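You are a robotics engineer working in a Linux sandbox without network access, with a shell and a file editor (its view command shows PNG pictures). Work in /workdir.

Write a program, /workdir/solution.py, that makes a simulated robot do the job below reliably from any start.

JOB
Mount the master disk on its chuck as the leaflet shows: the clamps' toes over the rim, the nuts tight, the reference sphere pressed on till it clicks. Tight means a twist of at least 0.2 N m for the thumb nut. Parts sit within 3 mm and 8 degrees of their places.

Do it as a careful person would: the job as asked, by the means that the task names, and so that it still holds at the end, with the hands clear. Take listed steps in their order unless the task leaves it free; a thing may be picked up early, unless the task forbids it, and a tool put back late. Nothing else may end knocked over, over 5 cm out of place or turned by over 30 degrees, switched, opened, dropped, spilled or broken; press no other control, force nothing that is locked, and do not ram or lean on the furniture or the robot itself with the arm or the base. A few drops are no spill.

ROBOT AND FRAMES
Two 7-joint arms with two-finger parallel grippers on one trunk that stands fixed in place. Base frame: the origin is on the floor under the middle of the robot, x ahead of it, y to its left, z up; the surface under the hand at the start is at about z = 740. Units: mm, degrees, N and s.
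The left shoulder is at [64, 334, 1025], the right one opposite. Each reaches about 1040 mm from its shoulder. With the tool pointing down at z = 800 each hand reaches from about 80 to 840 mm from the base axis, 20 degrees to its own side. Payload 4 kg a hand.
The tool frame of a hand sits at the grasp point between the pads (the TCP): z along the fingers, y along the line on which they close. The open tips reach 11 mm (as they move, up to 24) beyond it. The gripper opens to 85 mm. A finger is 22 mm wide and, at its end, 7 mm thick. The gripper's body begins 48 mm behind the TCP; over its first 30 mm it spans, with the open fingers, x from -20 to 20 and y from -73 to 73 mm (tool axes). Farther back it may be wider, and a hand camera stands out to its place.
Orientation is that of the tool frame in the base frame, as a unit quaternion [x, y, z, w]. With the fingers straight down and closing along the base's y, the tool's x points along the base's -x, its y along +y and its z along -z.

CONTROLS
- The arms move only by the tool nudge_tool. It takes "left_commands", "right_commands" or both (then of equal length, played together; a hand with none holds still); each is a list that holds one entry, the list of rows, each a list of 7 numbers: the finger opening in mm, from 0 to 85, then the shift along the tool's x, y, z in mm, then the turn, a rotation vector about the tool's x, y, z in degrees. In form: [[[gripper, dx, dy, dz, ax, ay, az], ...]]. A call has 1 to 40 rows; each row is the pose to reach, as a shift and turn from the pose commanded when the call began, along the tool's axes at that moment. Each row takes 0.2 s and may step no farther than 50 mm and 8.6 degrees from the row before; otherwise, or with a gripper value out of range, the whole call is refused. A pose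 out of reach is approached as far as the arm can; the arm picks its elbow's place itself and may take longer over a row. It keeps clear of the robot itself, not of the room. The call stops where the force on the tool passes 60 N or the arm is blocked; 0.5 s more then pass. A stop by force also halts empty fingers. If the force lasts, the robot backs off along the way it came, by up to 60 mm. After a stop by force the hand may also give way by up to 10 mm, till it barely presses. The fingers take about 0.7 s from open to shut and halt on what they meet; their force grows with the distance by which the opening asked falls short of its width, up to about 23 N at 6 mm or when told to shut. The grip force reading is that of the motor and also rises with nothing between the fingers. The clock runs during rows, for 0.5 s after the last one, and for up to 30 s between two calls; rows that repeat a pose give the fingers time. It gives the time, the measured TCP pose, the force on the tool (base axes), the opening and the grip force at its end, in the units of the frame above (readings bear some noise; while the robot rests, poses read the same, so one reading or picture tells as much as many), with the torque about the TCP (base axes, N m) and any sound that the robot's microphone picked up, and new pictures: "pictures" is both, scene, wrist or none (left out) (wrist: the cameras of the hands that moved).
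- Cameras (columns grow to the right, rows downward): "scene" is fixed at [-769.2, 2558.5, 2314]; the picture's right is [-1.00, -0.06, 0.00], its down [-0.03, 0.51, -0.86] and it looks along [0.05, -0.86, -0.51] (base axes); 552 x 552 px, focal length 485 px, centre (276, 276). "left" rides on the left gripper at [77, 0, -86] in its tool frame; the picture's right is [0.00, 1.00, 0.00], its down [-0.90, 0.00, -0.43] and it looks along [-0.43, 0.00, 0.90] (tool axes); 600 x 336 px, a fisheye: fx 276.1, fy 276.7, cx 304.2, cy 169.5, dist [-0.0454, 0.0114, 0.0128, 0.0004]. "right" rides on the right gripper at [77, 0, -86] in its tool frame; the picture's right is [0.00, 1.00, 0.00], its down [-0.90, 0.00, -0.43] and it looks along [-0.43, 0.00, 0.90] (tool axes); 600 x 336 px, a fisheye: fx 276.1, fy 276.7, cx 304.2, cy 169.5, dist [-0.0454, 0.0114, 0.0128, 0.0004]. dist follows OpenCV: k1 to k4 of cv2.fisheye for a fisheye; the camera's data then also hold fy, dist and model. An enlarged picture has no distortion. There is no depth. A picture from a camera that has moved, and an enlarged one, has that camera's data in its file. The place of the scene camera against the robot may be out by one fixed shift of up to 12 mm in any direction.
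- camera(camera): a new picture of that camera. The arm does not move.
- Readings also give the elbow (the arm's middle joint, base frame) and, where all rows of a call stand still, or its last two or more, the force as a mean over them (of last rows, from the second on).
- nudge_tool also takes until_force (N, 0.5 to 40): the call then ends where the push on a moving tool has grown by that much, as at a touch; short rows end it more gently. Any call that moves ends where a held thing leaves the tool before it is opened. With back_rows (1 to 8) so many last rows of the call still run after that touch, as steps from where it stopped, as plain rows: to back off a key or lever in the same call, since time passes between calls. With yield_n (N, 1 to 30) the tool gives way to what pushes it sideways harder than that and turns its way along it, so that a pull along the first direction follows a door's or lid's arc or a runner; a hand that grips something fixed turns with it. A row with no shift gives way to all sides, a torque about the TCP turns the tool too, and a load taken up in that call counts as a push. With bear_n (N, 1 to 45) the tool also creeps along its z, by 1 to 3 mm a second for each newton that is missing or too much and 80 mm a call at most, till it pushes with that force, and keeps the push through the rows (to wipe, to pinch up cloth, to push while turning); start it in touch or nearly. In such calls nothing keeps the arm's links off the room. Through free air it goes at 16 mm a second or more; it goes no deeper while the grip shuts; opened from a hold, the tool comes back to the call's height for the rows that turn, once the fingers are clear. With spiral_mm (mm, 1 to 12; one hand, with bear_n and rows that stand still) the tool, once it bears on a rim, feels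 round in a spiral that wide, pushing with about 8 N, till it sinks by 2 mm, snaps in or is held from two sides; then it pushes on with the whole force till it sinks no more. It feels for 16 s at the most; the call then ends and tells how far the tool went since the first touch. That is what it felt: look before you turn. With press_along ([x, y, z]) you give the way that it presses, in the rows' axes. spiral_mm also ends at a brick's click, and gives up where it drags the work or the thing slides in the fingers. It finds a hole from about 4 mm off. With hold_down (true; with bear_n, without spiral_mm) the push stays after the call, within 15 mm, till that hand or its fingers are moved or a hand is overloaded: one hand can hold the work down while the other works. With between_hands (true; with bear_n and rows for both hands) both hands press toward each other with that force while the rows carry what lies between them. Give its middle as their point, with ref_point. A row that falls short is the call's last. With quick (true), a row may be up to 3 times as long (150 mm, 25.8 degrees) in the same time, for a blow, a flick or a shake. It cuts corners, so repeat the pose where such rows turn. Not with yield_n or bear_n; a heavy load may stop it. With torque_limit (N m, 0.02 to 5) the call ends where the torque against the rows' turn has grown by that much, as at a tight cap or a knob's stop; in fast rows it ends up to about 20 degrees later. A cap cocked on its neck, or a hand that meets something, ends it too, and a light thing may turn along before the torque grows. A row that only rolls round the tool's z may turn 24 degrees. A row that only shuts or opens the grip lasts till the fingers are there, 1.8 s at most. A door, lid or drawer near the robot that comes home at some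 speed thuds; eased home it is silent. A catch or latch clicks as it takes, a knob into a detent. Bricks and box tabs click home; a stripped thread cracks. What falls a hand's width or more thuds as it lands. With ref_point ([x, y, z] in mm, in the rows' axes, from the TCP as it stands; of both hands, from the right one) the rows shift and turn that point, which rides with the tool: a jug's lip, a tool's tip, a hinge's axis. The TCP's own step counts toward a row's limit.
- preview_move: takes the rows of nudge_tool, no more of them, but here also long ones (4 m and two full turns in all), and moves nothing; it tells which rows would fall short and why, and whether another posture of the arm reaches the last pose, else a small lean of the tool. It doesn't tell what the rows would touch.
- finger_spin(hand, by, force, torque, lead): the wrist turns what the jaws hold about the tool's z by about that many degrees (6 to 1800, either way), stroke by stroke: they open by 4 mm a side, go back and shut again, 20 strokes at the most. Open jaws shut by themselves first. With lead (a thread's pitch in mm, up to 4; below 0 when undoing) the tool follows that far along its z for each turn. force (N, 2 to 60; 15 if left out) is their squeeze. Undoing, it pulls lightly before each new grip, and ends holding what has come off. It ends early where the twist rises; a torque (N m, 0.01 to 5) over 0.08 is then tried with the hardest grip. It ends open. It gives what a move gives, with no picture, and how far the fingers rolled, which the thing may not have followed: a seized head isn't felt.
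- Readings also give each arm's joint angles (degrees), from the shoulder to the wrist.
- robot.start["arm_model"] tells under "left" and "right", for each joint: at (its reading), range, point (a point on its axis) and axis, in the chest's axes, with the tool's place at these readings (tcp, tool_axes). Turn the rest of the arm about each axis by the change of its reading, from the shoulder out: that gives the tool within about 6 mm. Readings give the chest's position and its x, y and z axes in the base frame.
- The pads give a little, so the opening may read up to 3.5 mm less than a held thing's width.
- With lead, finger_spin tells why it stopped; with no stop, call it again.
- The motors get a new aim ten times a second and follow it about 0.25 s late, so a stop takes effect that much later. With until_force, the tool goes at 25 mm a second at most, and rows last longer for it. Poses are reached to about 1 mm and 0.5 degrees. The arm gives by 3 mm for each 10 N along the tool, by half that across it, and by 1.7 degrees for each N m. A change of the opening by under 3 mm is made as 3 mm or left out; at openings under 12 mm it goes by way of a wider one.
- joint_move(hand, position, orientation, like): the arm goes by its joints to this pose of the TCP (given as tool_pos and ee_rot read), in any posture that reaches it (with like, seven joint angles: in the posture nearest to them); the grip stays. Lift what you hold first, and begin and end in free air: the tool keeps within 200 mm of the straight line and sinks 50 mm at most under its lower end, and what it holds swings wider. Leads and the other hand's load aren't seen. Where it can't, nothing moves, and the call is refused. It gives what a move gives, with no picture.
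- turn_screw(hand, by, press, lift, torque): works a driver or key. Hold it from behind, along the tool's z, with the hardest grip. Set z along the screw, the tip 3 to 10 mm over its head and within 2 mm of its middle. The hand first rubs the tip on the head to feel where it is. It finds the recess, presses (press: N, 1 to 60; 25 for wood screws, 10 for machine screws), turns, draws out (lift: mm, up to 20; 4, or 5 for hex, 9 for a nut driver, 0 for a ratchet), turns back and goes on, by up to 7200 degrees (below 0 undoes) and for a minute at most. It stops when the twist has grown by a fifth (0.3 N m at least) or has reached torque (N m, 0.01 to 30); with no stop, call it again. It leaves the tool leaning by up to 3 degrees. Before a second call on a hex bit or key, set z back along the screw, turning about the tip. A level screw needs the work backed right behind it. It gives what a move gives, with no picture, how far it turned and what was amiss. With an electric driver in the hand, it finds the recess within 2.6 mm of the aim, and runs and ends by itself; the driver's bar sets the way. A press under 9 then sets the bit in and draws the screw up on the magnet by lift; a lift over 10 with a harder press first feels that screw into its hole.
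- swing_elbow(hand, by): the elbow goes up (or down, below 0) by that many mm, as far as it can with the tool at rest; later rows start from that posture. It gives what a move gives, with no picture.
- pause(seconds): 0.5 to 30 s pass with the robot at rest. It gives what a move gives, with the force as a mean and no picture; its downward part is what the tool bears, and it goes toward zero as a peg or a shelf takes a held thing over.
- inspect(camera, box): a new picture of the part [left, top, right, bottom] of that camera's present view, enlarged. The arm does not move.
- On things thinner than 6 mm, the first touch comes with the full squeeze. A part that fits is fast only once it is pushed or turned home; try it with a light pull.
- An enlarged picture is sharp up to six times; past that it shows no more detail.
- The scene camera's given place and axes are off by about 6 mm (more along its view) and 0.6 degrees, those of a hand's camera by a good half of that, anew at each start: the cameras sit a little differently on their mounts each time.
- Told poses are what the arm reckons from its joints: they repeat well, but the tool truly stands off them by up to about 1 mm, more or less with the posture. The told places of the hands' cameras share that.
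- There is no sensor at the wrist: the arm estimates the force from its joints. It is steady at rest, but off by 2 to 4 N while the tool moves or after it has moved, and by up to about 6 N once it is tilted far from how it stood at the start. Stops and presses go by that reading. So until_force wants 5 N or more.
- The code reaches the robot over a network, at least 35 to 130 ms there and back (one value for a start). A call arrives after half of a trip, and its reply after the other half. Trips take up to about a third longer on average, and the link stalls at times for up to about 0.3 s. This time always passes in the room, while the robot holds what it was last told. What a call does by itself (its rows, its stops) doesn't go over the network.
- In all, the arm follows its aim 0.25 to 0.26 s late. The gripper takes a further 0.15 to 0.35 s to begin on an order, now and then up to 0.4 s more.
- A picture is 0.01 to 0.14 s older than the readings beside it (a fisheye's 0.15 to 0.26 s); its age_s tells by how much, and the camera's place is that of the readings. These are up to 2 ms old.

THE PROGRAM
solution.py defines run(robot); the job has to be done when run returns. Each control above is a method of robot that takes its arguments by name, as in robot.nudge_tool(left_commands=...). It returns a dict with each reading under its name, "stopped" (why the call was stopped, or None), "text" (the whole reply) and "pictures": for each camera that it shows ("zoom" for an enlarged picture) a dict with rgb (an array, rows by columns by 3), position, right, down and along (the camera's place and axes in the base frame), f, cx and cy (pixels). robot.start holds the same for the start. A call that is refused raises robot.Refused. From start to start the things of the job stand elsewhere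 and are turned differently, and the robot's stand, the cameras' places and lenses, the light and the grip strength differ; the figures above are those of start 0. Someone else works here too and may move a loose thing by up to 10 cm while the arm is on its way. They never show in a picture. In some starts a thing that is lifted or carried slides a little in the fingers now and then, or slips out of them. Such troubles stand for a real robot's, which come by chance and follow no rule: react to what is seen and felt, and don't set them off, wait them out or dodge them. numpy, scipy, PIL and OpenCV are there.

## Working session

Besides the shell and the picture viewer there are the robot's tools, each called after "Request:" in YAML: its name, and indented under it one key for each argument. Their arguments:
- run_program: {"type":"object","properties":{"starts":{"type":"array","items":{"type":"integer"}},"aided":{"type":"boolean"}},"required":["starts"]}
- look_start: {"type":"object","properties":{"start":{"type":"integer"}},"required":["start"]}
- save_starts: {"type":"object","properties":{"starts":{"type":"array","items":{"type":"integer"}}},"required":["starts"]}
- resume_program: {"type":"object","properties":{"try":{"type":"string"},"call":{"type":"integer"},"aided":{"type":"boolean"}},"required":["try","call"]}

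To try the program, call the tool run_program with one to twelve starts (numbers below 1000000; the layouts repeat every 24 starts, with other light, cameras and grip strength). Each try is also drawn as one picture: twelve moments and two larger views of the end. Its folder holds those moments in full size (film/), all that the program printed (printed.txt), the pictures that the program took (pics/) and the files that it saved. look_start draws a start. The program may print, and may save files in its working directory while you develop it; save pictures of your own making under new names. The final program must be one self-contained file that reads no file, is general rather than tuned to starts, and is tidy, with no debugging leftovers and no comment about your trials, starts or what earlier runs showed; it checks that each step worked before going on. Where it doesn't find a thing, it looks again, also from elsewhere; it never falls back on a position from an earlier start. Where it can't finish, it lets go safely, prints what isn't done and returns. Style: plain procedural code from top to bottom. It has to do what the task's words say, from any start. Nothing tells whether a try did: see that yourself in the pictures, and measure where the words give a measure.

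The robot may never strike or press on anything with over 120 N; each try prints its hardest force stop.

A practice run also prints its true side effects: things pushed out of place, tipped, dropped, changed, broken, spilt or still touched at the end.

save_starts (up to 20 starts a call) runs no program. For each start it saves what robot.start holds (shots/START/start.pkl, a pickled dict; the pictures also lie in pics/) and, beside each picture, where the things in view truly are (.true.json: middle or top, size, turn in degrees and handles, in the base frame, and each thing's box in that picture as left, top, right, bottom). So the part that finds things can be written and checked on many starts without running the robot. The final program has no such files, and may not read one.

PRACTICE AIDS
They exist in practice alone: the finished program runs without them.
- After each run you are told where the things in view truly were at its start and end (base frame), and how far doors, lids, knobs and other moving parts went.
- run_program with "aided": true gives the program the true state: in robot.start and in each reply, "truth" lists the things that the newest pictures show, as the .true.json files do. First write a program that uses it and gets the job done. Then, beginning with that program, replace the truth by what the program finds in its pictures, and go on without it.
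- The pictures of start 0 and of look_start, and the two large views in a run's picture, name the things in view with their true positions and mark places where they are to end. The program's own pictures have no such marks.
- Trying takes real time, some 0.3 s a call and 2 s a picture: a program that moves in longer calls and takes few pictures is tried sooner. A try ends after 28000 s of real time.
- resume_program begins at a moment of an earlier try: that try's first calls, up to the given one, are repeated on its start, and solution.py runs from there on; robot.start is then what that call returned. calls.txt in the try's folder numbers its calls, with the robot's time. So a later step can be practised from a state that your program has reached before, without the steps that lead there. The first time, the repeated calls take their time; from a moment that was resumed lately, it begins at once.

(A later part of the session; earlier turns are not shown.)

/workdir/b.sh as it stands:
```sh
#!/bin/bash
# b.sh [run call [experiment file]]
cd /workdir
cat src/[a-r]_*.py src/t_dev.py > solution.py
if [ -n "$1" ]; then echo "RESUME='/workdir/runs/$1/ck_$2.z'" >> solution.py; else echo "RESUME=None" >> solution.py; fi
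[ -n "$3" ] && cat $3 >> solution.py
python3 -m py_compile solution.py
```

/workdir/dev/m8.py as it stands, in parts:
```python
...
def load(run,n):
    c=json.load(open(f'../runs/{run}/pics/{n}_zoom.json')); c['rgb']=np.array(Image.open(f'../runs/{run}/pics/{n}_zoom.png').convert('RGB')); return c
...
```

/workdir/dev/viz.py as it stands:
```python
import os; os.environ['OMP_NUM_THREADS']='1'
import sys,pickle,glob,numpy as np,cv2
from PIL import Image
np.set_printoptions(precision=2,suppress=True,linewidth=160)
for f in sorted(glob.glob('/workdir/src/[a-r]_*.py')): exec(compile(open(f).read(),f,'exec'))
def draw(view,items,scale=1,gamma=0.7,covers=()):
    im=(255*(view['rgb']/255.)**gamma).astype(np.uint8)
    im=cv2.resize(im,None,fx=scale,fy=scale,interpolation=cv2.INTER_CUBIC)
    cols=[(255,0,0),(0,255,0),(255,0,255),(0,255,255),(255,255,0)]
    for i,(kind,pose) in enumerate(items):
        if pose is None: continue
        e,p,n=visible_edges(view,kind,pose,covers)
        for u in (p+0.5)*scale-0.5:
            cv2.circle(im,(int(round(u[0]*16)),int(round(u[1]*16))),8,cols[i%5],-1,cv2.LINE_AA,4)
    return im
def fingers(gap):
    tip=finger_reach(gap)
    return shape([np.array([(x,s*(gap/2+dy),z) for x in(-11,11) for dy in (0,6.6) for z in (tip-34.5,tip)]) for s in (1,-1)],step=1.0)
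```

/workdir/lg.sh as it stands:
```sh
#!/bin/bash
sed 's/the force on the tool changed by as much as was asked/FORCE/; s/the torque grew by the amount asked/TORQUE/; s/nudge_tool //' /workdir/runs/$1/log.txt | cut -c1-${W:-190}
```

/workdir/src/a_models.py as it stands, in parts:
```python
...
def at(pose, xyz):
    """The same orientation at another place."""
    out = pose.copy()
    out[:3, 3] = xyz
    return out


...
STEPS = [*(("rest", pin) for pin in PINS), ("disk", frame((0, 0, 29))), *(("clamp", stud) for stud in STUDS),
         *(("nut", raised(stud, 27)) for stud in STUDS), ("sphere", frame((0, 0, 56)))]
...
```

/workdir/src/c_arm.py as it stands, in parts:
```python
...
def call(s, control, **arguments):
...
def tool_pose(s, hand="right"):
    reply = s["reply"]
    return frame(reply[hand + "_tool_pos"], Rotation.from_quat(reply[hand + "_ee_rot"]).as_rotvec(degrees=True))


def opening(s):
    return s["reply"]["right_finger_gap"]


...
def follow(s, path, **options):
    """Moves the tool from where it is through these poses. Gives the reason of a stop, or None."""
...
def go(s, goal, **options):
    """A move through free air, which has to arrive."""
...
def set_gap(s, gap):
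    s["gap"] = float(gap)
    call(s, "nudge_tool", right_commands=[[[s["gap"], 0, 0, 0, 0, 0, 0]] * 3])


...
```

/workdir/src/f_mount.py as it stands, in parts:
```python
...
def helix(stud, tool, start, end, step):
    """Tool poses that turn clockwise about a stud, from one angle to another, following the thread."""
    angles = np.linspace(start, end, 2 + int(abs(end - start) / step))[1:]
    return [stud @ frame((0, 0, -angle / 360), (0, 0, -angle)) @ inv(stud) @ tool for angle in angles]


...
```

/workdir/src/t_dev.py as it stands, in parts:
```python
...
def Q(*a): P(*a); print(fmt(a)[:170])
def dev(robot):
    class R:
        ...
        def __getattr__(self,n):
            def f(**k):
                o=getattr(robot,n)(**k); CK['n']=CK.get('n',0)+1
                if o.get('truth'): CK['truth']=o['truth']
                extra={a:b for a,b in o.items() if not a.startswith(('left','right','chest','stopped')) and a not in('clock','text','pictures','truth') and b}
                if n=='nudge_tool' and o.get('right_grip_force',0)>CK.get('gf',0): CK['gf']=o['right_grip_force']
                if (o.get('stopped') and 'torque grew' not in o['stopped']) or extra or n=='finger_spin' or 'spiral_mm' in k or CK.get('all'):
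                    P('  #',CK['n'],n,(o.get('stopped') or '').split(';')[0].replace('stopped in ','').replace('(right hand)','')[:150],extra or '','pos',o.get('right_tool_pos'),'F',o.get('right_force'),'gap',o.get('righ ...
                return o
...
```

Request:
run_program:
  starts: [0,1,2,3,5,6,8,11]
  aided: true

```text
start 0: the program ran to its end; ended at 1191 s after 901 calls; force stops 0; side effects: none; picture: runs/023_start0/film.png
truly, at the start (base frame, mm): chuck plate middle [731.0, -366.0, 765.0], turned 96.0 degrees; disk rest middle [471.0, -362.0, 752.0], turned 180.0 degrees; disk rest middle [642.0, -191.0, 752.0], turned -172.0 degrees; disk rest middle [602.0, -222.0, 752.0], turned -175.0 degrees; master disk middle [787.0, -154.0, 762.0], turned -88.0 degrees; toe clamp middle [552.0, -428.0, 753.0], turned 175.0 degrees; toe clamp middle [572.0, -347.0, 753.0], turned 171.0 degrees; toe clamp middle [558.0, -622.0, 753.0], turned 25.0 degrees; thumb nut middle [739.0, -618.0, 747.0], turned -13.0 degrees; thumb nut middle [463.0, -540.0, 747.0], turned 152.0 degrees; thumb nut middle [742.0, -569.0, 747.0], turned 70.0 degrees; reference sphere middle [662.0, -568.0, 750.0], turned -178.0 degrees; slotted holder middle [600.0, -50.0, 757.0], turned -90.0 degrees; gold flat middle [648.0, 35.0, 768.0], turned -90.0 degrees; slotted holder middle [670.0, -50.0, 757.0], turned -90.0 degrees; blue lens middle [686.0, 35.0, 768.0], turned -90.0 degrees
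truly, at the end (base frame, mm): chuck plate middle [731.0, -366.0, 765.0], turned 96.0 degrees; disk rest middle [797.0, -359.0, 768.0], turned -178.0 degrees; disk rest middle [693.0, -313.0, 768.0], turned 75.0 degrees; disk rest middle [705.0, -426.0, 768.0], turned 167.0 degrees; master disk middle [731.0, -367.0, 787.0], turned -87.0 degrees; toe clamp middle [576.0, -385.0, 750.0], turned -140.0 degrees; toe clamp middle [659.0, -373.0, 769.0], turned -174.0 degrees; toe clamp middle [761.0, -300.0, 769.0], turned 66.0 degrees; thumb nut middle [739.0, -618.0, 747.0], turned -13.0 degrees; thumb nut middle [463.0, -540.0, 747.0], turned 152.0 degrees; thumb nut middle [742.0, -569.0, 747.0], turned 70.0 degrees; reference sphere middle [662.0, -568.0, 750.0], turned -178.0 degrees; breadboard middle [705.0, 235.0, 752.0], turned -90.0 degrees; gold flat middle [648.0, 35.0, 768.0], turned -90.0 degrees
  ! 193 bring_over a move didn't arrive: stopped in row 7 (right hand): the held thing left the tool; the commanded pose is now the measured one
  ! 335 find_part no clamp is to be seen
  ! 476 find_part no clamp is to be seen
  ! 617 find_part no clamp is to be seen
  ! 758 find_part no clamp is to be seen
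  ! 899 find_part no clamp is to be seen
Stopped, as no clamp is to be seen. Not done: clamp, nut, nut, nut, sphere

start 1: the program ran to its end; ended at 1037 s after 850 calls; force stops 0; side effects: none; picture: runs/023_start1/film.png
truly, at the start (base frame, mm): chuck plate middle [598.0, -443.0, 765.0], turned -87.0 degrees; disk rest middle [485.0, -199.0, 752.0], turned -75.0 degrees; disk rest middle [417.0, -294.0, 752.0], turned 115.0 degrees; disk rest middle [405.0, -217.0, 752.0], turned -95.0 degrees; master disk middle [584.0, -227.0, 765.0], turned 85.0 degrees; toe clamp middle [455.0, -629.0, 753.0], turned -32.0 degrees; toe clamp middle [390.0, -389.0, 753.0], turned -106.0 degrees; toe clamp middle [600.0, -587.0, 753.0], turned -127.0 degrees; thumb nut middle [356.0, -559.0, 747.0], turned 107.0 degrees; thumb nut middle [660.0, -668.0, 747.0], turned -15.0 degrees; thumb nut middle [737.0, -653.0, 747.0], turned 74.0 degrees; reference sphere middle [433.0, -463.0, 750.0], turned -63.0 degrees; gold flat middle [548.0, -15.0, 768.0], turned -90.0 degrees; slotted holder middle [500.0, -100.0, 757.0], turned -90.0 degrees; blue lens middle [586.0, -15.0, 768.0], turned -90.0 degrees; slotted holder middle [570.0, -100.0, 757.0], turned -90.0 degrees
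truly, at the end (base frame, mm): chuck plate middle [598.0, -443.0, 765.0], turned -87.0 degrees; disk rest middle [532.0, -447.0, 768.0], turned -100.0 degrees; disk rest middle [551.0, -433.0, 768.0], turned 123.0 degrees; disk rest middle [627.0, -385.0, 768.0], turned -125.0 degrees; master disk middle [584.0, -227.0, 765.0], turned 85.0 degrees; toe clamp middle [455.0, -629.0, 753.0], turned -32.0 degrees; toe clamp middle [390.0, -389.0, 753.0], turned -106.0 degrees; toe clamp middle [600.0, -587.0, 753.0], turned -127.0 degrees; thumb nut middle [356.0, -559.0, 747.0], turned 107.0 degrees; thumb nut middle [660.0, -668.0, 747.0], turned -15.0 degrees; thumb nut middle [737.0, -653.0, 747.0], turned 74.0 degrees; reference sphere middle [433.0, -463.0, 750.0], turned -63.0 degrees; breadboard middle [605.0, 185.0, 752.0], turned -90.0 degrees; gold flat middle [548.0, -15.0, 768.0], turned -90.0 degrees; blue lens middle [586.0, -15.0, 768.0], turned -90.0 degrees
  ! 96 bring_over a move didn't arrive: stopped in row 8 (right hand): the held thing left the tool; the commanded pose is now the measured one
  ! 247 find_part no rest is to be seen
  ! 398 find_part no rest is to be seen
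  ! 548 find_part no rest is to be seen
  ! 698 find_part no rest is to be seen
  ! 848 find_part no rest is to be seen
Stopped, as no rest is to be seen. Not done: rest, disk, clamp, clamp, clamp, nut, nut, nut, sphere

start 2: the program ran to its end; ended at 1591 s after 706 calls; force stops 0; side effects: none; picture: runs/023_start2/film.png
truly, at the start (base frame, mm): chuck plate middle [659.0, -351.0, 765.0], turned -90.0 degrees; disk rest middle [539.0, -187.0, 752.0], turned 163.0 degrees; disk rest middle [493.0, -394.0, 752.0], turned -116.0 degrees; disk rest middle [435.0, -223.0, 752.0], turned -111.0 degrees; master disk middle [736.0, -156.0, 763.0], turned 169.0 degrees; toe clamp middle [583.0, -494.0, 753.0], turned -77.0 degrees; toe clamp middle [431.0, -393.0, 753.0], turned 140.0 degrees; toe clamp middle [843.0, -651.0, 753.0], turned -29.0 degrees; thumb nut middle [571.0, -552.0, 747.0], turned 154.0 degrees; thumb nut middle [508.0, -525.0, 747.0], turned 7.0 degrees; thumb nut middle [485.0, -686.0, 747.0], turned -168.0 degrees; reference sphere middle [456.0, -450.0, 750.0], turned 151.0 degrees; slotted holder middle [550.0, -50.0, 757.0], turned -90.0 degrees; gold flat middle [598.0, 35.0, 768.0], turned -90.0 degrees; slotted holder middle [620.0, -50.0, 757.0], turned -90.0 degrees; blue lens middle [636.0, 35.0, 768.0], turned -90.0 degrees
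truly, at the end (base frame, mm): chuck plate middle [659.0, -352.0, 765.0], turned -90.0 degrees; disk rest middle [692.0, -295.0, 768.0], turned 156.0 degrees; disk rest middle [692.0, -408.0, 768.0], turned -135.0 degrees; disk rest middle [594.0, -351.0, 768.0], turned -124.0 degrees; master disk middle [660.0, -352.0, 787.0], turned 37.0 degrees; toe clamp middle [624.0, -289.0, 769.0], turned 120.0 degrees; toe clamp middle [731.0, -351.0, 769.0], turned 0.0 degrees; toe clamp middle [623.0, -414.0, 769.0], turned -120.0 degrees; thumb nut middle [618.0, -422.0, 790.0], turned -36.0 degrees; thumb nut middle [740.0, -352.0, 790.0], turned -170.0 degrees; thumb nut middle [619.0, -281.0, 790.0], turned 35.0 degrees; reference sphere middle [660.0, -352.0, 816.0], turned 136.0 degrees; breadboard middle [655.0, 235.0, 752.0], turned -90.0 degrees; gold flat middle [598.0, 35.0, 768.0], turned -90.0 degrees; blue lens middle [636.0, 35.0, 768.0], turned -90.0 degrees
  ! 95 pick the fingers didn't close on the rest
The master disk is mounted.

start 3: the program ran to its end; ended at 2191 s after 1363 calls; force stops 0; side effects: none; picture: runs/023_start3/film.png
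truly, at the start (base frame, mm): chuck plate middle [601.0, -420.0, 765.0], turned -83.0 degrees; disk rest middle [406.0, -212.0, 752.0], turned 179.0 degrees; disk rest middle [328.0, -304.0, 752.0], turned 79.0 degrees; disk rest middle [445.0, -403.0, 752.0], turned -102.0 degrees; master disk middle [526.0, -218.0, 765.0], turned -89.0 degrees; toe clamp middle [421.0, -570.0, 753.0], turned -53.0 degrees; toe clamp middle [743.0, -418.0, 753.0], turned 104.0 degrees; toe clamp middle [625.0, -645.0, 753.0], turned 8.0 degrees; thumb nut middle [420.0, -467.0, 747.0], turned -52.0 degrees; thumb nut middle [657.0, -598.0, 747.0], turned -36.0 degrees; thumb nut middle [557.0, -609.0, 747.0], turned -138.0 degrees; reference sphere middle [361.0, -537.0, 750.0], turned -47.0 degrees; slotted holder middle [500.0, -100.0, 757.0], turned -90.0 degrees; gold flat middle [548.0, -15.0, 768.0], turned -90.0 degrees; blue lens middle [586.0, -15.0, 768.0], turned -90.0 degrees; slotted holder middle [570.0, -100.0, 757.0], turned -90.0 degrees
truly, at the end (base frame, mm): chuck plate middle [601.0, -420.0, 765.0], turned -84.0 degrees; disk rest middle [537.0, -427.0, 768.0], turned 143.0 degrees; disk rest middle [628.0, -360.0, 768.0], turned 66.0 degrees; disk rest middle [641.0, -472.0, 768.0], turned -104.0 degrees; master disk middle [601.0, -418.0, 787.0], turned -94.0 degrees; toe clamp middle [572.0, -486.0, 769.0], turned -114.0 degrees; toe clamp middle [674.0, -412.0, 769.0], turned 6.0 degrees; toe clamp middle [558.0, -361.0, 769.0], turned 126.0 degrees; thumb nut middle [682.0, -411.0, 790.0], turned 122.0 degrees; thumb nut middle [569.0, -494.0, 790.0], turned 129.0 degrees; thumb nut middle [553.0, -355.0, 790.0], turned 56.0 degrees; reference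 sphere middle [601.0, -418.0, 816.0], turned 111.0 degrees; breadboard middle [605.0, 185.0, 752.0], turned -90.0 degrees; gold flat middle [548.0, -15.0, 768.0], turned -90.0 degrees; blue lens middle [586.0, -15.0, 768.0], turned -90.0 degrees
  ! 95 pick the fingers didn't close on the rest
 v 67 seated sphere False [-0.03, 0.05, 0.74] [-0.16, -0.1, 0.0] 0.22 call 686 t 1463.6
  ! 821 find_part no sphere is to be seen
  ! 956 find_part no sphere is to be seen
  ! 1091 find_part no sphere is to be seen
  ! 1226 find_part no sphere is to be seen
  ! 1361 find_part no sphere is to be seen
Stopped, as no sphere is to be seen. Not done: sphere

start 5: the program ran to its end; ended at 1515 s after 1129 calls; force stops 0; side effects: none; picture: runs/023_start5/film.png
truly, at the start (base frame, mm): chuck plate middle [617.0, -385.0, 765.0], turned -82.0 degrees; disk rest middle [429.0, -220.0, 752.0], turned -73.0 degrees; disk rest middle [407.0, -296.0, 752.0], turned -47.0 degrees; disk rest middle [416.0, -125.0, 752.0], turned 132.0 degrees; master disk middle [556.0, -187.0, 765.0], turned 88.0 degrees; toe clamp middle [592.0, -572.0, 753.0], turned 161.0 degrees; toe clamp middle [811.0, -653.0, 753.0], turned -101.0 degrees; toe clamp middle [530.0, -571.0, 753.0], turned -73.0 degrees; thumb nut middle [406.0, -549.0, 747.0], turned -66.0 degrees; thumb nut middle [709.0, -575.0, 747.0], turned 1.0 degrees; thumb nut middle [459.0, -453.0, 747.0], turned -124.0 degrees; reference sphere middle [527.0, -638.0, 750.0], turned -117.0 degrees; slotted holder middle [500.0, -50.0, 757.0], turned -90.0 degrees; gold flat middle [548.0, 35.0, 768.0], turned -90.0 degrees; slotted holder middle [570.0, -50.0, 757.0], turned -90.0 degrees; blue lens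 middle [586.0, 35.0, 768.0], turned -90.0 degrees
truly, at the end (base frame, mm): chuck plate middle [617.0, -385.0, 765.0], turned -82.0 degrees; disk rest middle [658.0, -436.0, 768.0], turned -93.0 degrees; disk rest middle [552.0, -394.0, 768.0], turned -64.0 degrees; disk rest middle [641.0, -324.0, 768.0], turned 107.0 degrees; master disk middle [617.0, -386.0, 787.0], turned 88.0 degrees; toe clamp middle [571.0, -328.0, 769.0], turned 128.0 degrees; toe clamp middle [688.0, -374.0, 769.0], turned 8.0 degrees; toe clamp middle [622.0, -556.0, 750.0], turned -115.0 degrees; thumb nut middle [406.0, -549.0, 747.0], turned -66.0 degrees; thumb nut middle [709.0, -575.0, 747.0], turned 1.0 degrees; thumb nut middle [459.0, -453.0, 747.0], turned -124.0 degrees; reference sphere middle [527.0, -638.0, 750.0], turned -117.0 degrees; breadboard middle [605.0, 235.0, 752.0], turned -90.0 degrees; gold flat middle [548.0, 35.0, 768.0], turned -90.0 degrees; blue lens middle [586.0, 35.0, 768.0], turned -90.0 degrees; white screen middle [624.0, 35.0, 768.0], turned -90.0 degrees
  ! 147 pick the fingers didn't close on the clamp
  ! 235 bring_over a move didn't arrive: stopped in row 13 (right hand): the held thing left the tool; the commanded pose is now the measured one
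  ! 422 find_part no clamp is to be seen
  ! 563 find_part no clamp is to be seen
  ! 704 find_part no clamp is to be seen
  ! 845 find_part no clamp is to be seen
  ! 986 find_part no clamp is to be seen
  ! 1127 find_part no clamp is to be seen
Stopped, as no clamp is to be seen. Not done: clamp, nut, nut, nut, sphere

start 6: the program ran to its end; ended at 1332 s after 1066 calls; force stops 0; side effects: none; picture: runs/023_start6/film.png
truly, at the start (base frame, mm): chuck plate middle [727.0, -364.0, 765.0], turned -93.0 degrees; disk rest middle [586.0, -361.0, 752.0], turned 70.0 degrees; disk rest middle [805.0, -198.0, 752.0], turned -137.0 degrees; disk rest middle [563.0, -253.0, 752.0], turned -99.0 degrees; master disk middle [693.0, -161.0, 765.0], turned -78.0 degrees; toe clamp middle [763.0, -635.0, 753.0], turned -41.0 degrees; toe clamp middle [556.0, -413.0, 753.0], turned -28.0 degrees; toe clamp middle [603.0, -611.0, 753.0], turned 102.0 degrees; thumb nut middle [745.0, -735.0, 747.0], turned 19.0 degrees; thumb nut middle [604.0, -528.0, 747.0], turned 68.0 degrees; thumb nut middle [757.0, -517.0, 747.0], turned 168.0 degrees; reference sphere middle [661.0, -555.0, 750.0], turned -125.0 degrees; slotted holder middle [600.0, -50.0, 757.0], turned -90.0 degrees; gold flat middle [648.0, 35.0, 768.0], turned -90.0 degrees; slotted holder middle [670.0, -50.0, 757.0], turned -90.0 degrees; blue lens middle [686.0, 35.0, 768.0], turned -90.0 degrees
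truly, at the end (base frame, mm): chuck plate middle [727.0, -364.0, 765.0], turned -93.0 degrees; disk rest middle [763.0, -309.0, 768.0], turned 76.0 degrees; disk rest middle [661.0, -360.0, 768.0], turned -151.0 degrees; disk rest middle [756.0, -423.0, 768.0], turned -116.0 degrees; master disk middle [727.0, -364.0, 787.0], turned -76.0 degrees; toe clamp middle [687.0, -424.0, 769.0], turned -123.0 degrees; toe clamp middle [618.0, -473.0, 759.0], turned 87.0 degrees; toe clamp middle [695.0, -299.0, 769.0], turned 116.0 degrees; thumb nut middle [745.0, -735.0, 747.0], turned 19.0 degrees; thumb nut middle [604.0, -528.0, 747.0], turned 68.0 degrees; thumb nut middle [757.0, -517.0, 747.0], turned 168.0 degrees; reference sphere middle [661.0, -555.0, 750.0], turned -125.0 degrees; breadboard middle [705.0, 235.0, 752.0], turned -90.0 degrees; gold flat middle [648.0, 35.0, 768.0], turned -90.0 degrees
  ! 169 bring_over a move didn't arrive: stopped in row 9 (right hand): the held thing left the tool; the commanded pose is now the measured one
  ! 359 find_part no clamp is to be seen
  ! 500 find_part no clamp is to be seen
  ! 641 find_part no clamp is to be seen
  ! 782 find_part no clamp is to be seen
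  ! 923 find_part no clamp is to be seen
  ! 1064 find_part no clamp is to be seen
Stopped, as no clamp is to be seen. Not done: clamp, nut, nut, nut, sphere

start 8: the program ran to its end; ended at 1926 s after 1077 calls; force stops 0; side effects: none; picture: runs/023_start8/film.png
truly, at the start (base frame, mm): chuck plate middle [666.0, -357.0, 765.0], turned -88.0 degrees; disk rest middle [456.0, -348.0, 752.0], turned -75.0 degrees; disk rest middle [451.0, -246.0, 752.0], turned 100.0 degrees; disk rest middle [509.0, -536.0, 752.0], turned -60.0 degrees; master disk middle [672.0, -166.0, 765.0], turned -5.0 degrees; toe clamp middle [706.0, -558.0, 753.0], turned -10.0 degrees; toe clamp middle [567.0, -568.0, 753.0], turned -77.0 degrees; toe clamp middle [701.0, -509.0, 753.0], turned 88.0 degrees; thumb nut middle [509.0, -414.0, 747.0], turned 122.0 degrees; thumb nut middle [476.0, -642.0, 747.0], turned -58.0 degrees; thumb nut middle [749.0, -604.0, 747.0], turned 11.0 degrees; reference sphere middle [695.0, -696.0, 750.0], turned -132.0 degrees; slotted holder middle [550.0, -50.0, 757.0], turned -90.0 degrees; gold flat middle [598.0, 35.0, 768.0], turned -90.0 degrees; slotted holder middle [620.0, -50.0, 757.0], turned -90.0 degrees; blue lens middle [636.0, 35.0, 768.0], turned -90.0 degrees
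truly, at the end (base frame, mm): chuck plate middle [666.0, -357.0, 765.0], turned -88.0 degrees; disk rest middle [701.0, -412.0, 768.0], turned -76.0 degrees; disk rest middle [698.0, -299.0, 768.0], turned 92.0 degrees; disk rest middle [601.0, -359.0, 768.0], turned -43.0 degrees; master disk middle [666.0, -357.0, 787.0], turned -47.0 degrees; toe clamp middle [632.0, -420.0, 769.0], turned -118.0 degrees; toe clamp middle [628.0, -295.0, 769.0], turned 122.0 degrees; toe clamp middle [739.0, -354.0, 769.0], turned 2.0 degrees; thumb nut middle [747.0, -354.0, 790.0], turned -72.0 degrees; thumb nut middle [624.0, -288.0, 790.0], turned 143.0 degrees; thumb nut middle [501.0, -560.0, 747.0], turned -102.0 degrees; reference sphere middle [695.0, -696.0, 750.0], turned -132.0 degrees; breadboard middle [655.0, 235.0, 752.0], turned -90.0 degrees; gold flat middle [598.0, 35.0, 768.0], turned -90.0 degrees; blue lens middle [636.0, 35.0, 768.0], turned -90.0 degrees
  ! 626 screw_on the nut doesn't come tight
  ! 728 start_thread the nut doesn't take the thread
  ! 813 start_thread the nut doesn't take the thread
  ! 898 start_thread the nut doesn't take the thread
  ! 983 start_thread the nut doesn't take the thread
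  ! 1068 start_thread the nut doesn't take the thread
Stopped, as the nut doesn't take the thread. Not done: nut, nut, sphere

start 11: the program ran to its end; ended at 1577 s after 722 calls; force stops 0; side effects: none; picture: runs/023_start11/film.png
truly, at the start (base frame, mm): chuck plate middle [716.0, -411.0, 765.0], turned -90.0 degrees; disk rest middle [545.0, -116.0, 752.0], turned 163.0 degrees; disk rest middle [458.0, -259.0, 752.0], turned 167.0 degrees; disk rest middle [573.0, -303.0, 752.0], turned 169.0 degrees; master disk middle [652.0, -202.0, 765.0], turned -174.0 degrees; toe clamp middle [770.0, -639.0, 753.0], turned 170.0 degrees; toe clamp middle [668.0, -586.0, 753.0], turned 168.0 degrees; toe clamp middle [540.0, -623.0, 753.0], turned 94.0 degrees; thumb nut middle [515.0, -304.0, 747.0], turned 171.0 degrees; thumb nut middle [528.0, -498.0, 747.0], turned 110.0 degrees; thumb nut middle [811.0, -710.0, 747.0], turned 4.0 degrees; reference sphere middle [861.0, -656.0, 750.0], turned -167.0 degrees; slotted holder middle [600.0, -50.0, 757.0], turned -90.0 degrees; gold flat middle [648.0, 35.0, 768.0], turned -90.0 degrees; slotted holder middle [670.0, -50.0, 757.0], turned -90.0 degrees; blue lens middle [686.0, 35.0, 768.0], turned -90.0 degrees
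truly, at the end (base frame, mm): chuck plate middle [716.0, -411.0, 765.0], turned -90.0 degrees; disk rest middle [750.0, -355.0, 768.0], turned 136.0 degrees; disk rest middle [651.0, -411.0, 768.0], turned 149.0 degrees; disk rest middle [749.0, -468.0, 768.0], turned 147.0 degrees; master disk middle [716.0, -411.0, 787.0], turned -176.0 degrees; toe clamp middle [680.0, -349.0, 769.0], turned 120.0 degrees; toe clamp middle [680.0, -475.0, 769.0], turned -120.0 degrees; toe clamp middle [789.0, -412.0, 769.0], turned -1.0 degrees; thumb nut middle [676.0, -341.0, 790.0], turned -41.0 degrees; thumb nut middle [797.0, -412.0, 790.0], turned -71.0 degrees; thumb nut middle [675.0, -481.0, 790.0], turned -167.0 degrees; reference sphere middle [716.0, -411.0, 816.0], turned 59.0 degrees; breadboard middle [705.0, 235.0, 752.0], turned -90.0 degrees; gold flat middle [648.0, 35.0, 768.0], turned -90.0 degrees
The master disk is mounted.
```

```bash
cd /workdir; for s in 0 1 5 6; do echo "== $s"; ./lg.sh 023_start$s | grep -B4 -A3 "  # .*held thing left" | cut -c1-260; done; grep -h "grip force" runs/023_*/log.txt | tr '\n' ' '; echo; grep -h strokes runs/023_*/log.txt; python3 - <<'E'
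import pickle
for s,k in((0,'clamp'),(1,'rest'),(5,'clamp'),(6,'clamp')):
    L=pickle.load(open(f'/workdir/runs/023_start{s}/log.pkl','rb'))['log']
    seen={}
    for v in L[-8:]:
        for t in v['truth']:
            if k in t['name']: seen[tuple(t['centre'])]=(t['centre'],t['size'],t['yaw'],t['tilt'],t['foot_top_z'])
    print(s,list(seen.values()))
E
```

```text
== 0
 plan pitch 10 turn 185 w 20 then None score -3.26
 v 35 loose clamp [543.7, -427.5, 740.09] ([-0.0, -0.0, 174.0], 0) 0.87
  lower left -3.02 [0.86, -0.38]
 took clamp gap 20.0 call 192
  # 193 row 7 : the held thing left the tool  pos [623.6, -427.5, 846.4] F [-0.8, 0.9, 0.1] gap 0.0
  go from [545.3, -427.8, 848.0] [-17.8, 44.2, -12.4, 80.7, 10.2, 66.1, -2.4] to [777.74, -430.22, 846.83] yaw 306.1 {'yaw': np.float64(306.0950996087398)} lean 170.0 got [623.6, -427.5, 846
  ! 193 bring_over a move didn't arrive: stopped in row 7 (right hand): the held thing left the tool; the commanded pose is now the measured one
 survey 0 call 214
== 1
 plan pitch 0 turn 54 w 22 then None score -0.02
 v 19 loose rest [416.84, -294.36, 740.24] ([0.0, -0.0, 0.0], 0) 0.91
  lower left -3.15 [-0.23, 0.37]
 took rest gap 22.1 call 95
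  # 96 row 8 : the held thing left the tool  pos [599.4, -466.4, 840.9] F [-0.2, -0.4, -1.2] gap 0.0
  go from [415.9, -294.1, 840.9] [20.9, 25.4, 20.4, 120.4, -14.4, 36.6, -110.6] to [634.3, -498.68, 840.44] yaw 33.9 {'yaw': np.float64(33.89504172509294)} lean 179.86 got [599.4, -466.4, 84
  ! 96 bring_over a move didn't arrive: stopped in row 8 (right hand): the held thing left the tool; the commanded pose is now the measured one
 survey 0 call 116
== 5
 plan pitch 0 turn 314 w 20 then None score -2.63
 v 41 loose clamp [532.7, -578.55, 739.57] ([0.0, -0.0, -73.0], 0) 0.85
  lower left -2.83 [1.0, -0.25]
 took clamp gap 20.1 call 234
  # 235 row 13 : the held thing left the tool  pos [550.7, -437.0, 845.2] F [-0.1, 1.1, -1.1] gap 0.0
  go from [532.6, -578.9, 845.9] [-31.3, 41.8, -5.7, 84.2, 4.5, 54.1, 131.0] to [566.17, -320.67, 845.97] yaw 128.31 {'yaw': np.float64(128.31326663082473)} lean 179.89 got [550.7, -437.0, 8
  ! 235 bring_over a move didn't arrive: stopped in row 13 (right hand): the held thing left the tool; the commanded pose is now the measured one
 survey 0 call 256
== 6
 plan pitch 0 turn 162 w 20 then None score -0.51
 v 31 loose clamp [563.76, -417.57, 740.01] ([0.0, 0.0, -28.0], 0) 1.0
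  lower left -3.17 [0.53, -0.13]
 took clamp gap 20.0 call 168
  # 169 row 9 : the held thing left the tool  pos [639.2, -427.0, 845.1] F [-0.1, 1.5, -0.6] gap 0.0
  go from [564.1, -417.4, 846.8] [-20.3, 40.5, -16.6, 88.9, 13.1, 52.5, -28.8] to [682.09, -432.45, 845.87] yaw 56.15 {'yaw': np.float64(56.14640113744201)} lean 179.66 got [639.2, -427.0, 8
  ! 169 bring_over a move didn't arrive: stopped in row 9 (right hand): the held thing left the tool; the commanded pose is now the measured one
 survey 0 call 189
grip force 23.6 grip force 42.1 grip force 26.4 grip force 32.8 grip force 33.9 grip force 41.4 grip force 39.5 grip force 24.7 
 strokes 499! 518s 2178! 2180s! 2191s! 2209s 2227s 2227.35
 strokes 2178! 2196s 2339! 2358s 2417! 2419s! 2420s! 2439s 2447s! 2447.33
 strokes 127! 146s 523! 542s 1338! 1357s 1749! 1768s 1939! 1958s 2175! 2181s! 2186s! 2200s! 2218s 2217.68
 strokes 2182! 2183s! 2183s! 2202s 2221s 2220.92
 strokes 2225! 2235s! 2241s! 2260s 2278s 2277.9
 strokes 2183! 2202s 2209! 2212s! 2220s! 2239s 2250s! 2250.09
 strokes 2186! 2186s! 2187s! 2206s 2224s 2223.92
 strokes 2191! 2191s! 2193s! 2211s 2227s! 2226.93
 strokes 2177! 2189s! 2191s! 2207s! 2226s 2225.59
 strokes 153! 172s 414! 433s 2223! 2240s! 2258s 2279! 2294s! 2313s 2591! 2597s! 2616s 2639! 2658s 2678! 2686s! 2705s 2727! 2728s! 2738s! 2757s 2776s 2775.64
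0 [([576.0, -385.0, 750.0], [39.0, 20.0, 27.0], -140.0, 90, [740.0, 760.0]), ([659.0, -373.0, 769.0], [39.0, 20.0, 27.0], -174.0, 0, [756.0, 783.0]), ([761.0, -300.0, 769.0], [39.0, 20.0, 27.0], 66.0, 0, [756.0, 783.0])]
1 [([532.0, -447.0, 768.0], [22.0, 22.0, 24.0], -100.0, 0, [756.0, 780.0]), ([551.0, -433.0, 768.0], [22.0, 22.0, 24.0], 123.0, 0, [756.0, 780.0]), ([627.0, -385.0, 768.0], [22.0, 22.0, 24.0], -125.0, 0, [756.0, 780.0])]
5 [([571.0, -328.0, 769.0], [39.0, 20.0, 27.0], 128.0, 0, [756.0, 783.0]), ([688.0, -374.0, 769.0], [39.0, 20.0, 27.0], 8.0, 0, [756.0, 783.0]), ([622.0, -556.0, 750.0], [39.0, 20.0, 27.0], -115.0, 90, [740.0, 760.0])]
6 [([687.0, -424.0, 769.0], [39.0, 20.0, 27.0], -123.0, 0, [756.0, 783.0]), ([618.0, -473.0, 759.0], [39.0, 20.0, 27.0], 87.0, 90, [740.0, 779.0]), ([695.0, -299.0, 769.0], [39.0, 20.0, 27.0], 116.0, 0, [756.0, 783.0])]
```

```bash
cd /workdir; ./lg.sh 023_start8 | sed -n '/^NUT 8/,/! 728/p' | grep -v "loose\|plan" | cut -c1-170 | head -60; python3 dev/ov.py 023_start3 2 0.8 66 67
```

```text
NUT 8 call 422
  # 423  {'head pan, tilt': [-29.4, 49.0]} pos [740.0, -362.0, 837.9] F [0.1, -1.0, 0.7] gap 50.4
  # 424  {'head pan, tilt': [-29.3, 49.0]} pos [734.4, -612.4, 836.9] F [-0.7, -0.1, 1.2] gap 50.4
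  # 425 pause  {'head pan, tilt': [-29.4, 49.0]} pos [734.2, -612.3, 836.5] F [-0.7, -0.9, 1.2] gap 50.4
  # 427  {'head pan, tilt': [-29.4, 49.0]} pos [734.2, -612.3, 836.6] F [-0.7, -0.8, 1.2] gap 85.2
  # 428  {'head pan, tilt': [-29.4, 49.0]} pos [391.0, -558.9, 1050.1] F [-0.3, 0.7, -0.7] gap 85.2
  # 429 pause  {'head pan, tilt': [-29.4, 49.0]} pos [391.0, -559.3, 1050.4] F [-0.7, 0.6, -0.8] gap 85.2
  # 431  {'head pan, tilt': [-29.4, 49.0]} pos [540.5, -560.5, 1050.3] F [-0.8, -0.9, 1.9] gap 85.2
  # 432 pause  {'head pan, tilt': [-29.4, 49.0]} pos [540.0, -560.6, 1050.0] F [-0.4, 0.2, 2.2] gap 85.2
  # 434  {'head pan, tilt': [-29.3, 49.0]} pos [660.0, -560.0, 1050.4] F [-1.1, -0.9, 1.8] gap 85.2
  # 435 pause  {'head pan, tilt': [-29.4, 49.0]} pos [659.8, -559.6, 1050.9] F [-0.7, -0.4, 2.3] gap 85.2
  # 437  {'head pan, tilt': [-29.4, 49.0]} pos [660.5, -290.5, 1049.9] F [-0.4, -0.9, 0.7] gap 85.2
  # 438 pause  {'head pan, tilt': [-29.4, 49.0]} pos [660.3, -290.1, 1049.8] F [-0.4, 0.0, 1.5] gap 85.2
  # 440  {'head pan, tilt': [-29.4, 49.0]} pos [539.7, -290.2, 1050.4] F [-0.1, -0.2, 1.5] gap 85.2
  # 441 pause  {'head pan, tilt': [-29.4, 49.0]} pos [540.1, -290.2, 1050.0] F [0.0, -0.2, 1.4] gap 85.2
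  # 443  {'head pan, tilt': [-29.3, 49.0]} pos [409.0, -291.1, 1050.2] F [0.4, -1.7, 1.3] gap 85.2
  # 444 pause  {'head pan, tilt': [-29.4, 49.0]} pos [409.8, -291.1, 1050.0] F [0.0, -1.5, 1.0] gap 85.2
 survey 40 call 445
  # 446  {'head pan, tilt': [-29.3, 49.0]} pos [476.6, -642.2, 825.0] F [1.1, -0.1, 1.3] gap 85.2
  # 447 pause  {'head pan, tilt': [-29.4, 49.0]} pos [476.1, -641.2, 824.6] F [1.3, 0.2, 0.0] gap 85.2
  # 449  {'head pan, tilt': [-29.4, 49.0]} pos [475.6, -642.1, 825.5] F [0.1, -0.7, 1.9] gap 85.2
  # 450 pause  {'head pan, tilt': [-29.4, 49.0]} pos [475.6, -642.0, 825.4] F [0.0, -0.7, 1.9] gap 85.2
  # 452  {'head pan, tilt': [-29.4, 49.0]} pos [475.6, -642.0, 825.4] F [0.1, -0.6, 1.9] gap 36.0
  # 453  {'head pan, tilt': [-29.3, 49.0]} pos [475.6, -641.9, 796.5] F [-0.8, 0.1, 0.5] gap 36.0
  # 454  {'head pan, tilt': [-29.4, 49.0]} pos [476.5, -640.7, 767.5] F [0.2, -0.6, 0.7] gap 36.0
  lower left -2.56 [0.74, 0.97]
  # 455  {'head pan, tilt': [-29.4, 49.0]} pos [476.4, -640.7, 767.6] F [0.3, -0.6, 1.0] gap 25.2
  # 456  {'head pan, tilt': [-29.4, 49.0]} pos [476.7, -641.6, 842.3] F [0.5, 0.6, -0.8] gap 25.2
 took nut gap 25.2 call 456
  # 457  {'head pan, tilt': [-29.4, 49.0]} pos [571.2, -413.6, 840.2] F [-0.2, -0.5, 0.6] gap 25.2
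  # 458  {'head pan, tilt': [-29.4, 49.0]} pos [623.4, -288.0, 840.7] F [-1.0, -0.8, -0.5] gap 25.2
  # 459  {'head pan, tilt': [-29.4, 49.0]} pos [622.7, -289.1, 839.3] F [-1.1, -0.5, 0.0] gap 25.2
  # 460 pause  {'head pan, tilt': [-29.4, 49.0]} pos [622.7, -289.0, 839.2] F [-1.1, -0.6, 0.1] gap 25.2
 v 53 grip [0.81, 0.05, 27.59] was [0.92, 0.0, 27.59] tilt [-0.04, 0.03] 0.95 gap 25.2
 v 53 plate [-0.08, 0.01, -0.02] 0.72
  # 462  {'head pan, tilt': [-29.4, 49.0]} pos [622.5, -289.6, 820.6] F [-0.9, -1.3, 1.0] gap 25.2
  # 463  {'head pan, tilt': [-29.4, 49.0]} pos [623.1, -288.6, 820.5] F [-0.5, -1.0, 0.6] gap 25.2
 goal [622.99, -288.75, 809.55] off [0.11, 0.15, 10.95] call 463
  # 464 row 6 : FORCE {'head pan, tilt': [-29.4, 49.0]} pos [622.9, -288.5, 816.6] F [-0.2, -1.4, 1.6] gap 25.2
  lower left 1.05 [-0.09, 0.25]
  # 465  {'head pan, tilt': [-29.4, 49.0]} pos [623.0, -287.8, 816.3] F [0.6, 0.2, 3.5] gap 25.2
  # 466 row 6 : FORCE {'head pan, tilt': [-29.4, 49.0]} pos [623.0, -287.8, 816.3] F [0.7, -0.3, 0.5] gap 25.2
  # 467  {'head pan, tilt': [-29.4, 49.0]} pos [623.0, -287.8, 816.3] F [0.3, -0.9, 1.2] gap 35.5
  # 468  {'head pan, tilt': [-29.4, 49.0]} pos [622.1, -289.1, 816.5] F [0.7, -1.1, 0.8] gap 35.5
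  # 469  {'head pan, tilt': [-29.4, 49.0]} pos [622.6, -288.8, 816.3] F [-0.1, -2.0, 0.8] gap 25.6
  # 470 row 14 : TORQUE {'head pan, tilt': [-29.4, 49.0]} pos [621.9, -287.8, 815.8] F [-0.8, -1.1, 1.5] gap 25.6
  # 471  {'head pan, tilt': [-29.4, 49.0]} pos [621.9, -287.8, 815.8] F [-0.5, -1.1, 1.4] gap 34.8
  # 472  {'head pan, tilt': [-29.4, 49.0]} pos [623.0, -288.7, 815.7] F [-0.9, -0.4, 1.2] gap 34.8
  # 473  {'head pan, tilt': [-29.4, 49.0]} pos [622.8, -288.5, 815.8] F [-2.5, 0.1, 2.0] gap 25.2
  # 474  {'head pan, tilt': [-29.4, 49.0]} pos [622.8, -288.4, 815.6] F [-2.6, 0.5, 1.2] gap 25.2
  # 475  {'head pan, tilt': [-29.4, 49.0]} pos [623.0, -288.6, 815.7] F [0.3, 0.4, 0.1] gap 35.5
  # 476  {'head pan, tilt': [-29.4, 49.0]} pos [623.2, -288.8, 816.2] F [0.6, -1.1, 0.0] gap 35.5
  # 477  {'head pan, tilt': [-29.4, 49.0]} pos [622.9, -288.6, 816.2] F [-1.2, -0.6, 0.3] gap 25.6
  # 478  {'head pan, tilt': [-29.4, 49.0]} pos [622.8, -287.8, 815.8] F [-2.7, -0.3, 0.0] gap 25.6
  # 479  {'head pan, tilt': [-29.4, 49.0]} pos [623.5, -287.9, 815.2] F [-0.3, -0.4, 1.5] gap 34.8
  # 480  {'head pan, tilt': [-29.4, 49.0]} pos [623.1, -288.8, 815.8] F [-1.2, 0.5, 1.9] gap 34.8
  # 481  {'head pan, tilt': [-29.4, 49.0]} pos [622.7, -288.6, 815.9] F [-0.5, -0.1, 2.0] gap 25.9
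  # 482  {'head pan, tilt': [-29.4, 49.0]} pos [622.8, -287.4, 815.6] F [-0.3, -0.5, 0.5] gap 25.9
  # 483  {'head pan, tilt': [-29.4, 49.0]} pos [622.8, -287.4, 815.6] F [-0.4, -0.6, 0.4] gap 35.2
  # 484  {'head pan, tilt': [-29.4, 49.0]} pos [623.4, -289.2, 814.3] F [0.7, 1.4, 0.4] gap 34.8
```

View /workdir/pics/m0.png

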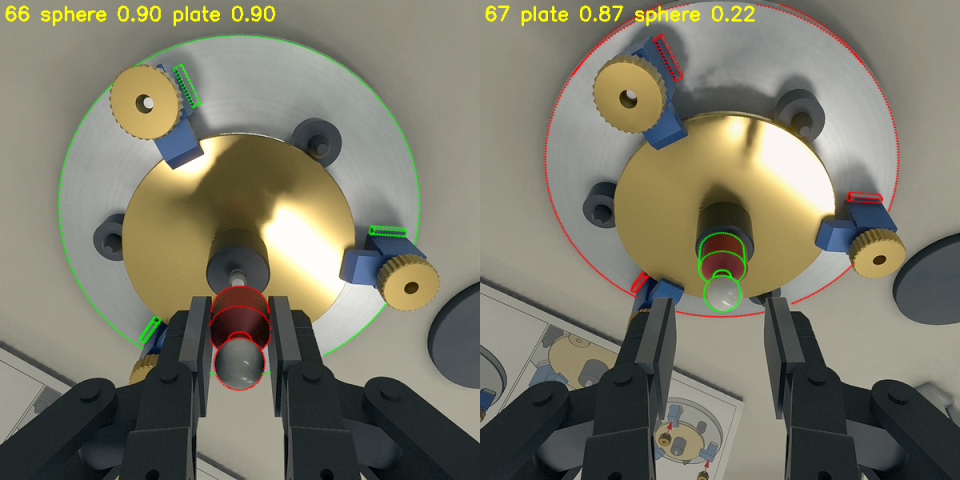

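```bash
cd /workdir; sed -i "s/not in('clock','text','pictures','truth')/not in('clock','text','pictures','truth','head pan, tilt')/" src/t_dev.py; grep "grip force" runs/023_start8/log.txt; ./lg.sh 023_start8 | sed -n '/^NUT 8/,/! 626/p' | grep TORQUE | awk '{printf "%s/%s ",$2,$4}'; cat > dev/x1.py <<'E'
def experiment(s):
    kind,seat=STEPS[8]
    def yaw(): return [x['yaw'] for x in s['robot'].camera(camera='right')['truth'] if 'nut' in x['name'] and np.linalg.norm(np.subtract(x['centre'][:2],(s['plate']@seat)[:2,3]))<9]
    stud=s['plate']@seat; s['gap']=0.
    Q('start',yaw(),s['reply']['right_grip_force'],opening(s))
    for tq,f in ((0.2,15),(0.25,60),(0.3,60),(0.5,60)):
        o=call(s,'finger_spin',hand='right',by=30,torque=tq,force=f); Q(tq,o['stopped'],o['fingers rolled'],o['strokes'],yaw())
    s['gap']=opening(s)
    for sg in (1,-1):
      for lim in (0.15,0.2,0.25,0.3,0.35):
        set_gap(s,0); t=tool_pose(s); g=s['reply']['right_grip_force']
        r=follow(s,helix(at(stud,t[:3,3]),t,0,sg*12,0.7),torque_limit=lim); Q(sg,lim,(r or '')[:20],yaw(),g)
        set_gap(s,36); go(s,t)
E
./b.sh 023_start8 422 dev/x1.py
```

```text
grip force 24.7
470/14 490/17 498/14 538/19 546/19 554/13 562/14 574/4 578/20 586/5 594/10 598/9 610/11 622/6 
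```

Request:
resume_program:
  try: "023_start8"
  call: 626
  aided: true

```text
start 8: the program ran to its end; ended at 1443 s after 59 calls; force stops 0; side effects: none; picture: runs/024_start8/film.png
truly, at the start (base frame, mm): chuck plate middle [666.0, -357.0, 765.0], turned -88.0 degrees; disk rest middle [456.0, -348.0, 752.0], turned -75.0 degrees; disk rest middle [451.0, -246.0, 752.0], turned 100.0 degrees; disk rest middle [509.0, -536.0, 752.0], turned -60.0 degrees; master disk middle [672.0, -166.0, 765.0], turned -5.0 degrees; toe clamp middle [706.0, -558.0, 753.0], turned -10.0 degrees; toe clamp middle [567.0, -568.0, 753.0], turned -77.0 degrees; toe clamp middle [701.0, -509.0, 753.0], turned 88.0 degrees; thumb nut middle [509.0, -414.0, 747.0], turned 122.0 degrees; thumb nut middle [476.0, -642.0, 747.0], turned -58.0 degrees; thumb nut middle [749.0, -604.0, 747.0], turned 11.0 degrees; reference sphere middle [695.0, -696.0, 750.0], turned -132.0 degrees; slotted holder middle [550.0, -50.0, 757.0], turned -90.0 degrees; gold flat middle [598.0, 35.0, 768.0], turned -90.0 degrees; slotted holder middle [620.0, -50.0, 757.0], turned -90.0 degrees; blue lens middle [636.0, 35.0, 768.0], turned -90.0 degrees
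truly, at the end (base frame, mm): chuck plate middle [666.0, -357.0, 765.0], turned -88.0 degrees; disk rest middle [701.0, -412.0, 768.0], turned -76.0 degrees; disk rest middle [697.0, -299.0, 768.0], turned 93.0 degrees; disk rest middle [601.0, -359.0, 768.0], turned -43.0 degrees; master disk middle [666.0, -357.0, 787.0], turned -47.0 degrees; toe clamp middle [632.0, -420.0, 769.0], turned -118.0 degrees; toe clamp middle [628.0, -295.0, 769.0], turned 122.0 degrees; toe clamp middle [739.0, -354.0, 769.0], turned 2.0 degrees; thumb nut middle [747.0, -354.0, 790.0], turned -72.0 degrees; thumb nut middle [623.0, -288.0, 790.0], turned 144.0 degrees; thumb nut middle [830.0, -664.0, 747.0], turned 15.0 degrees; reference sphere middle [695.0, -696.0, 750.0], turned -132.0 degrees; disk pad middle [642.0, -184.0, 744.0], turned 86.0 degrees; slotted holder middle [620.0, -50.0, 757.0], turned -90.0 degrees; slotted holder middle [690.0, -50.0, 757.0], turned -90.0 degrees; slotted holder middle [550.0, -50.0, 757.0], turned -90.0 degrees
start [143.0] 23.8 25.2
0.2 the twist at the wrist rose to the torque asked for 1.0 2 [143.0]
0.25 None 30.0 2 [143.0]
0.3 None 30.0 1 [143.0]
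0.5 None 30.0 1 [143.0]
1 0.15 stopped in row 3 (ri [143.0] 23.5
1 0.2 stopped in row 3 (ri [143.0] 23.9
1 0.25 stopped in row 6 (ri [142.0] 23.9
1 0.3 stopped in row 7 (ri [142.0] 23.4
1 0.35  [141.0] 22.9
-1 0.15 stopped in row 2 (ri [141.0] 23.8
-1 0.2 stopped in row 3 (ri [141.0] 23.5
-1 0.25 stopped in row 4 (ri [142.0] 23.3
-1 0.3 stopped in row 5 (ri [142.0] 24.0
-1 0.35  [144.0] 24.0
```

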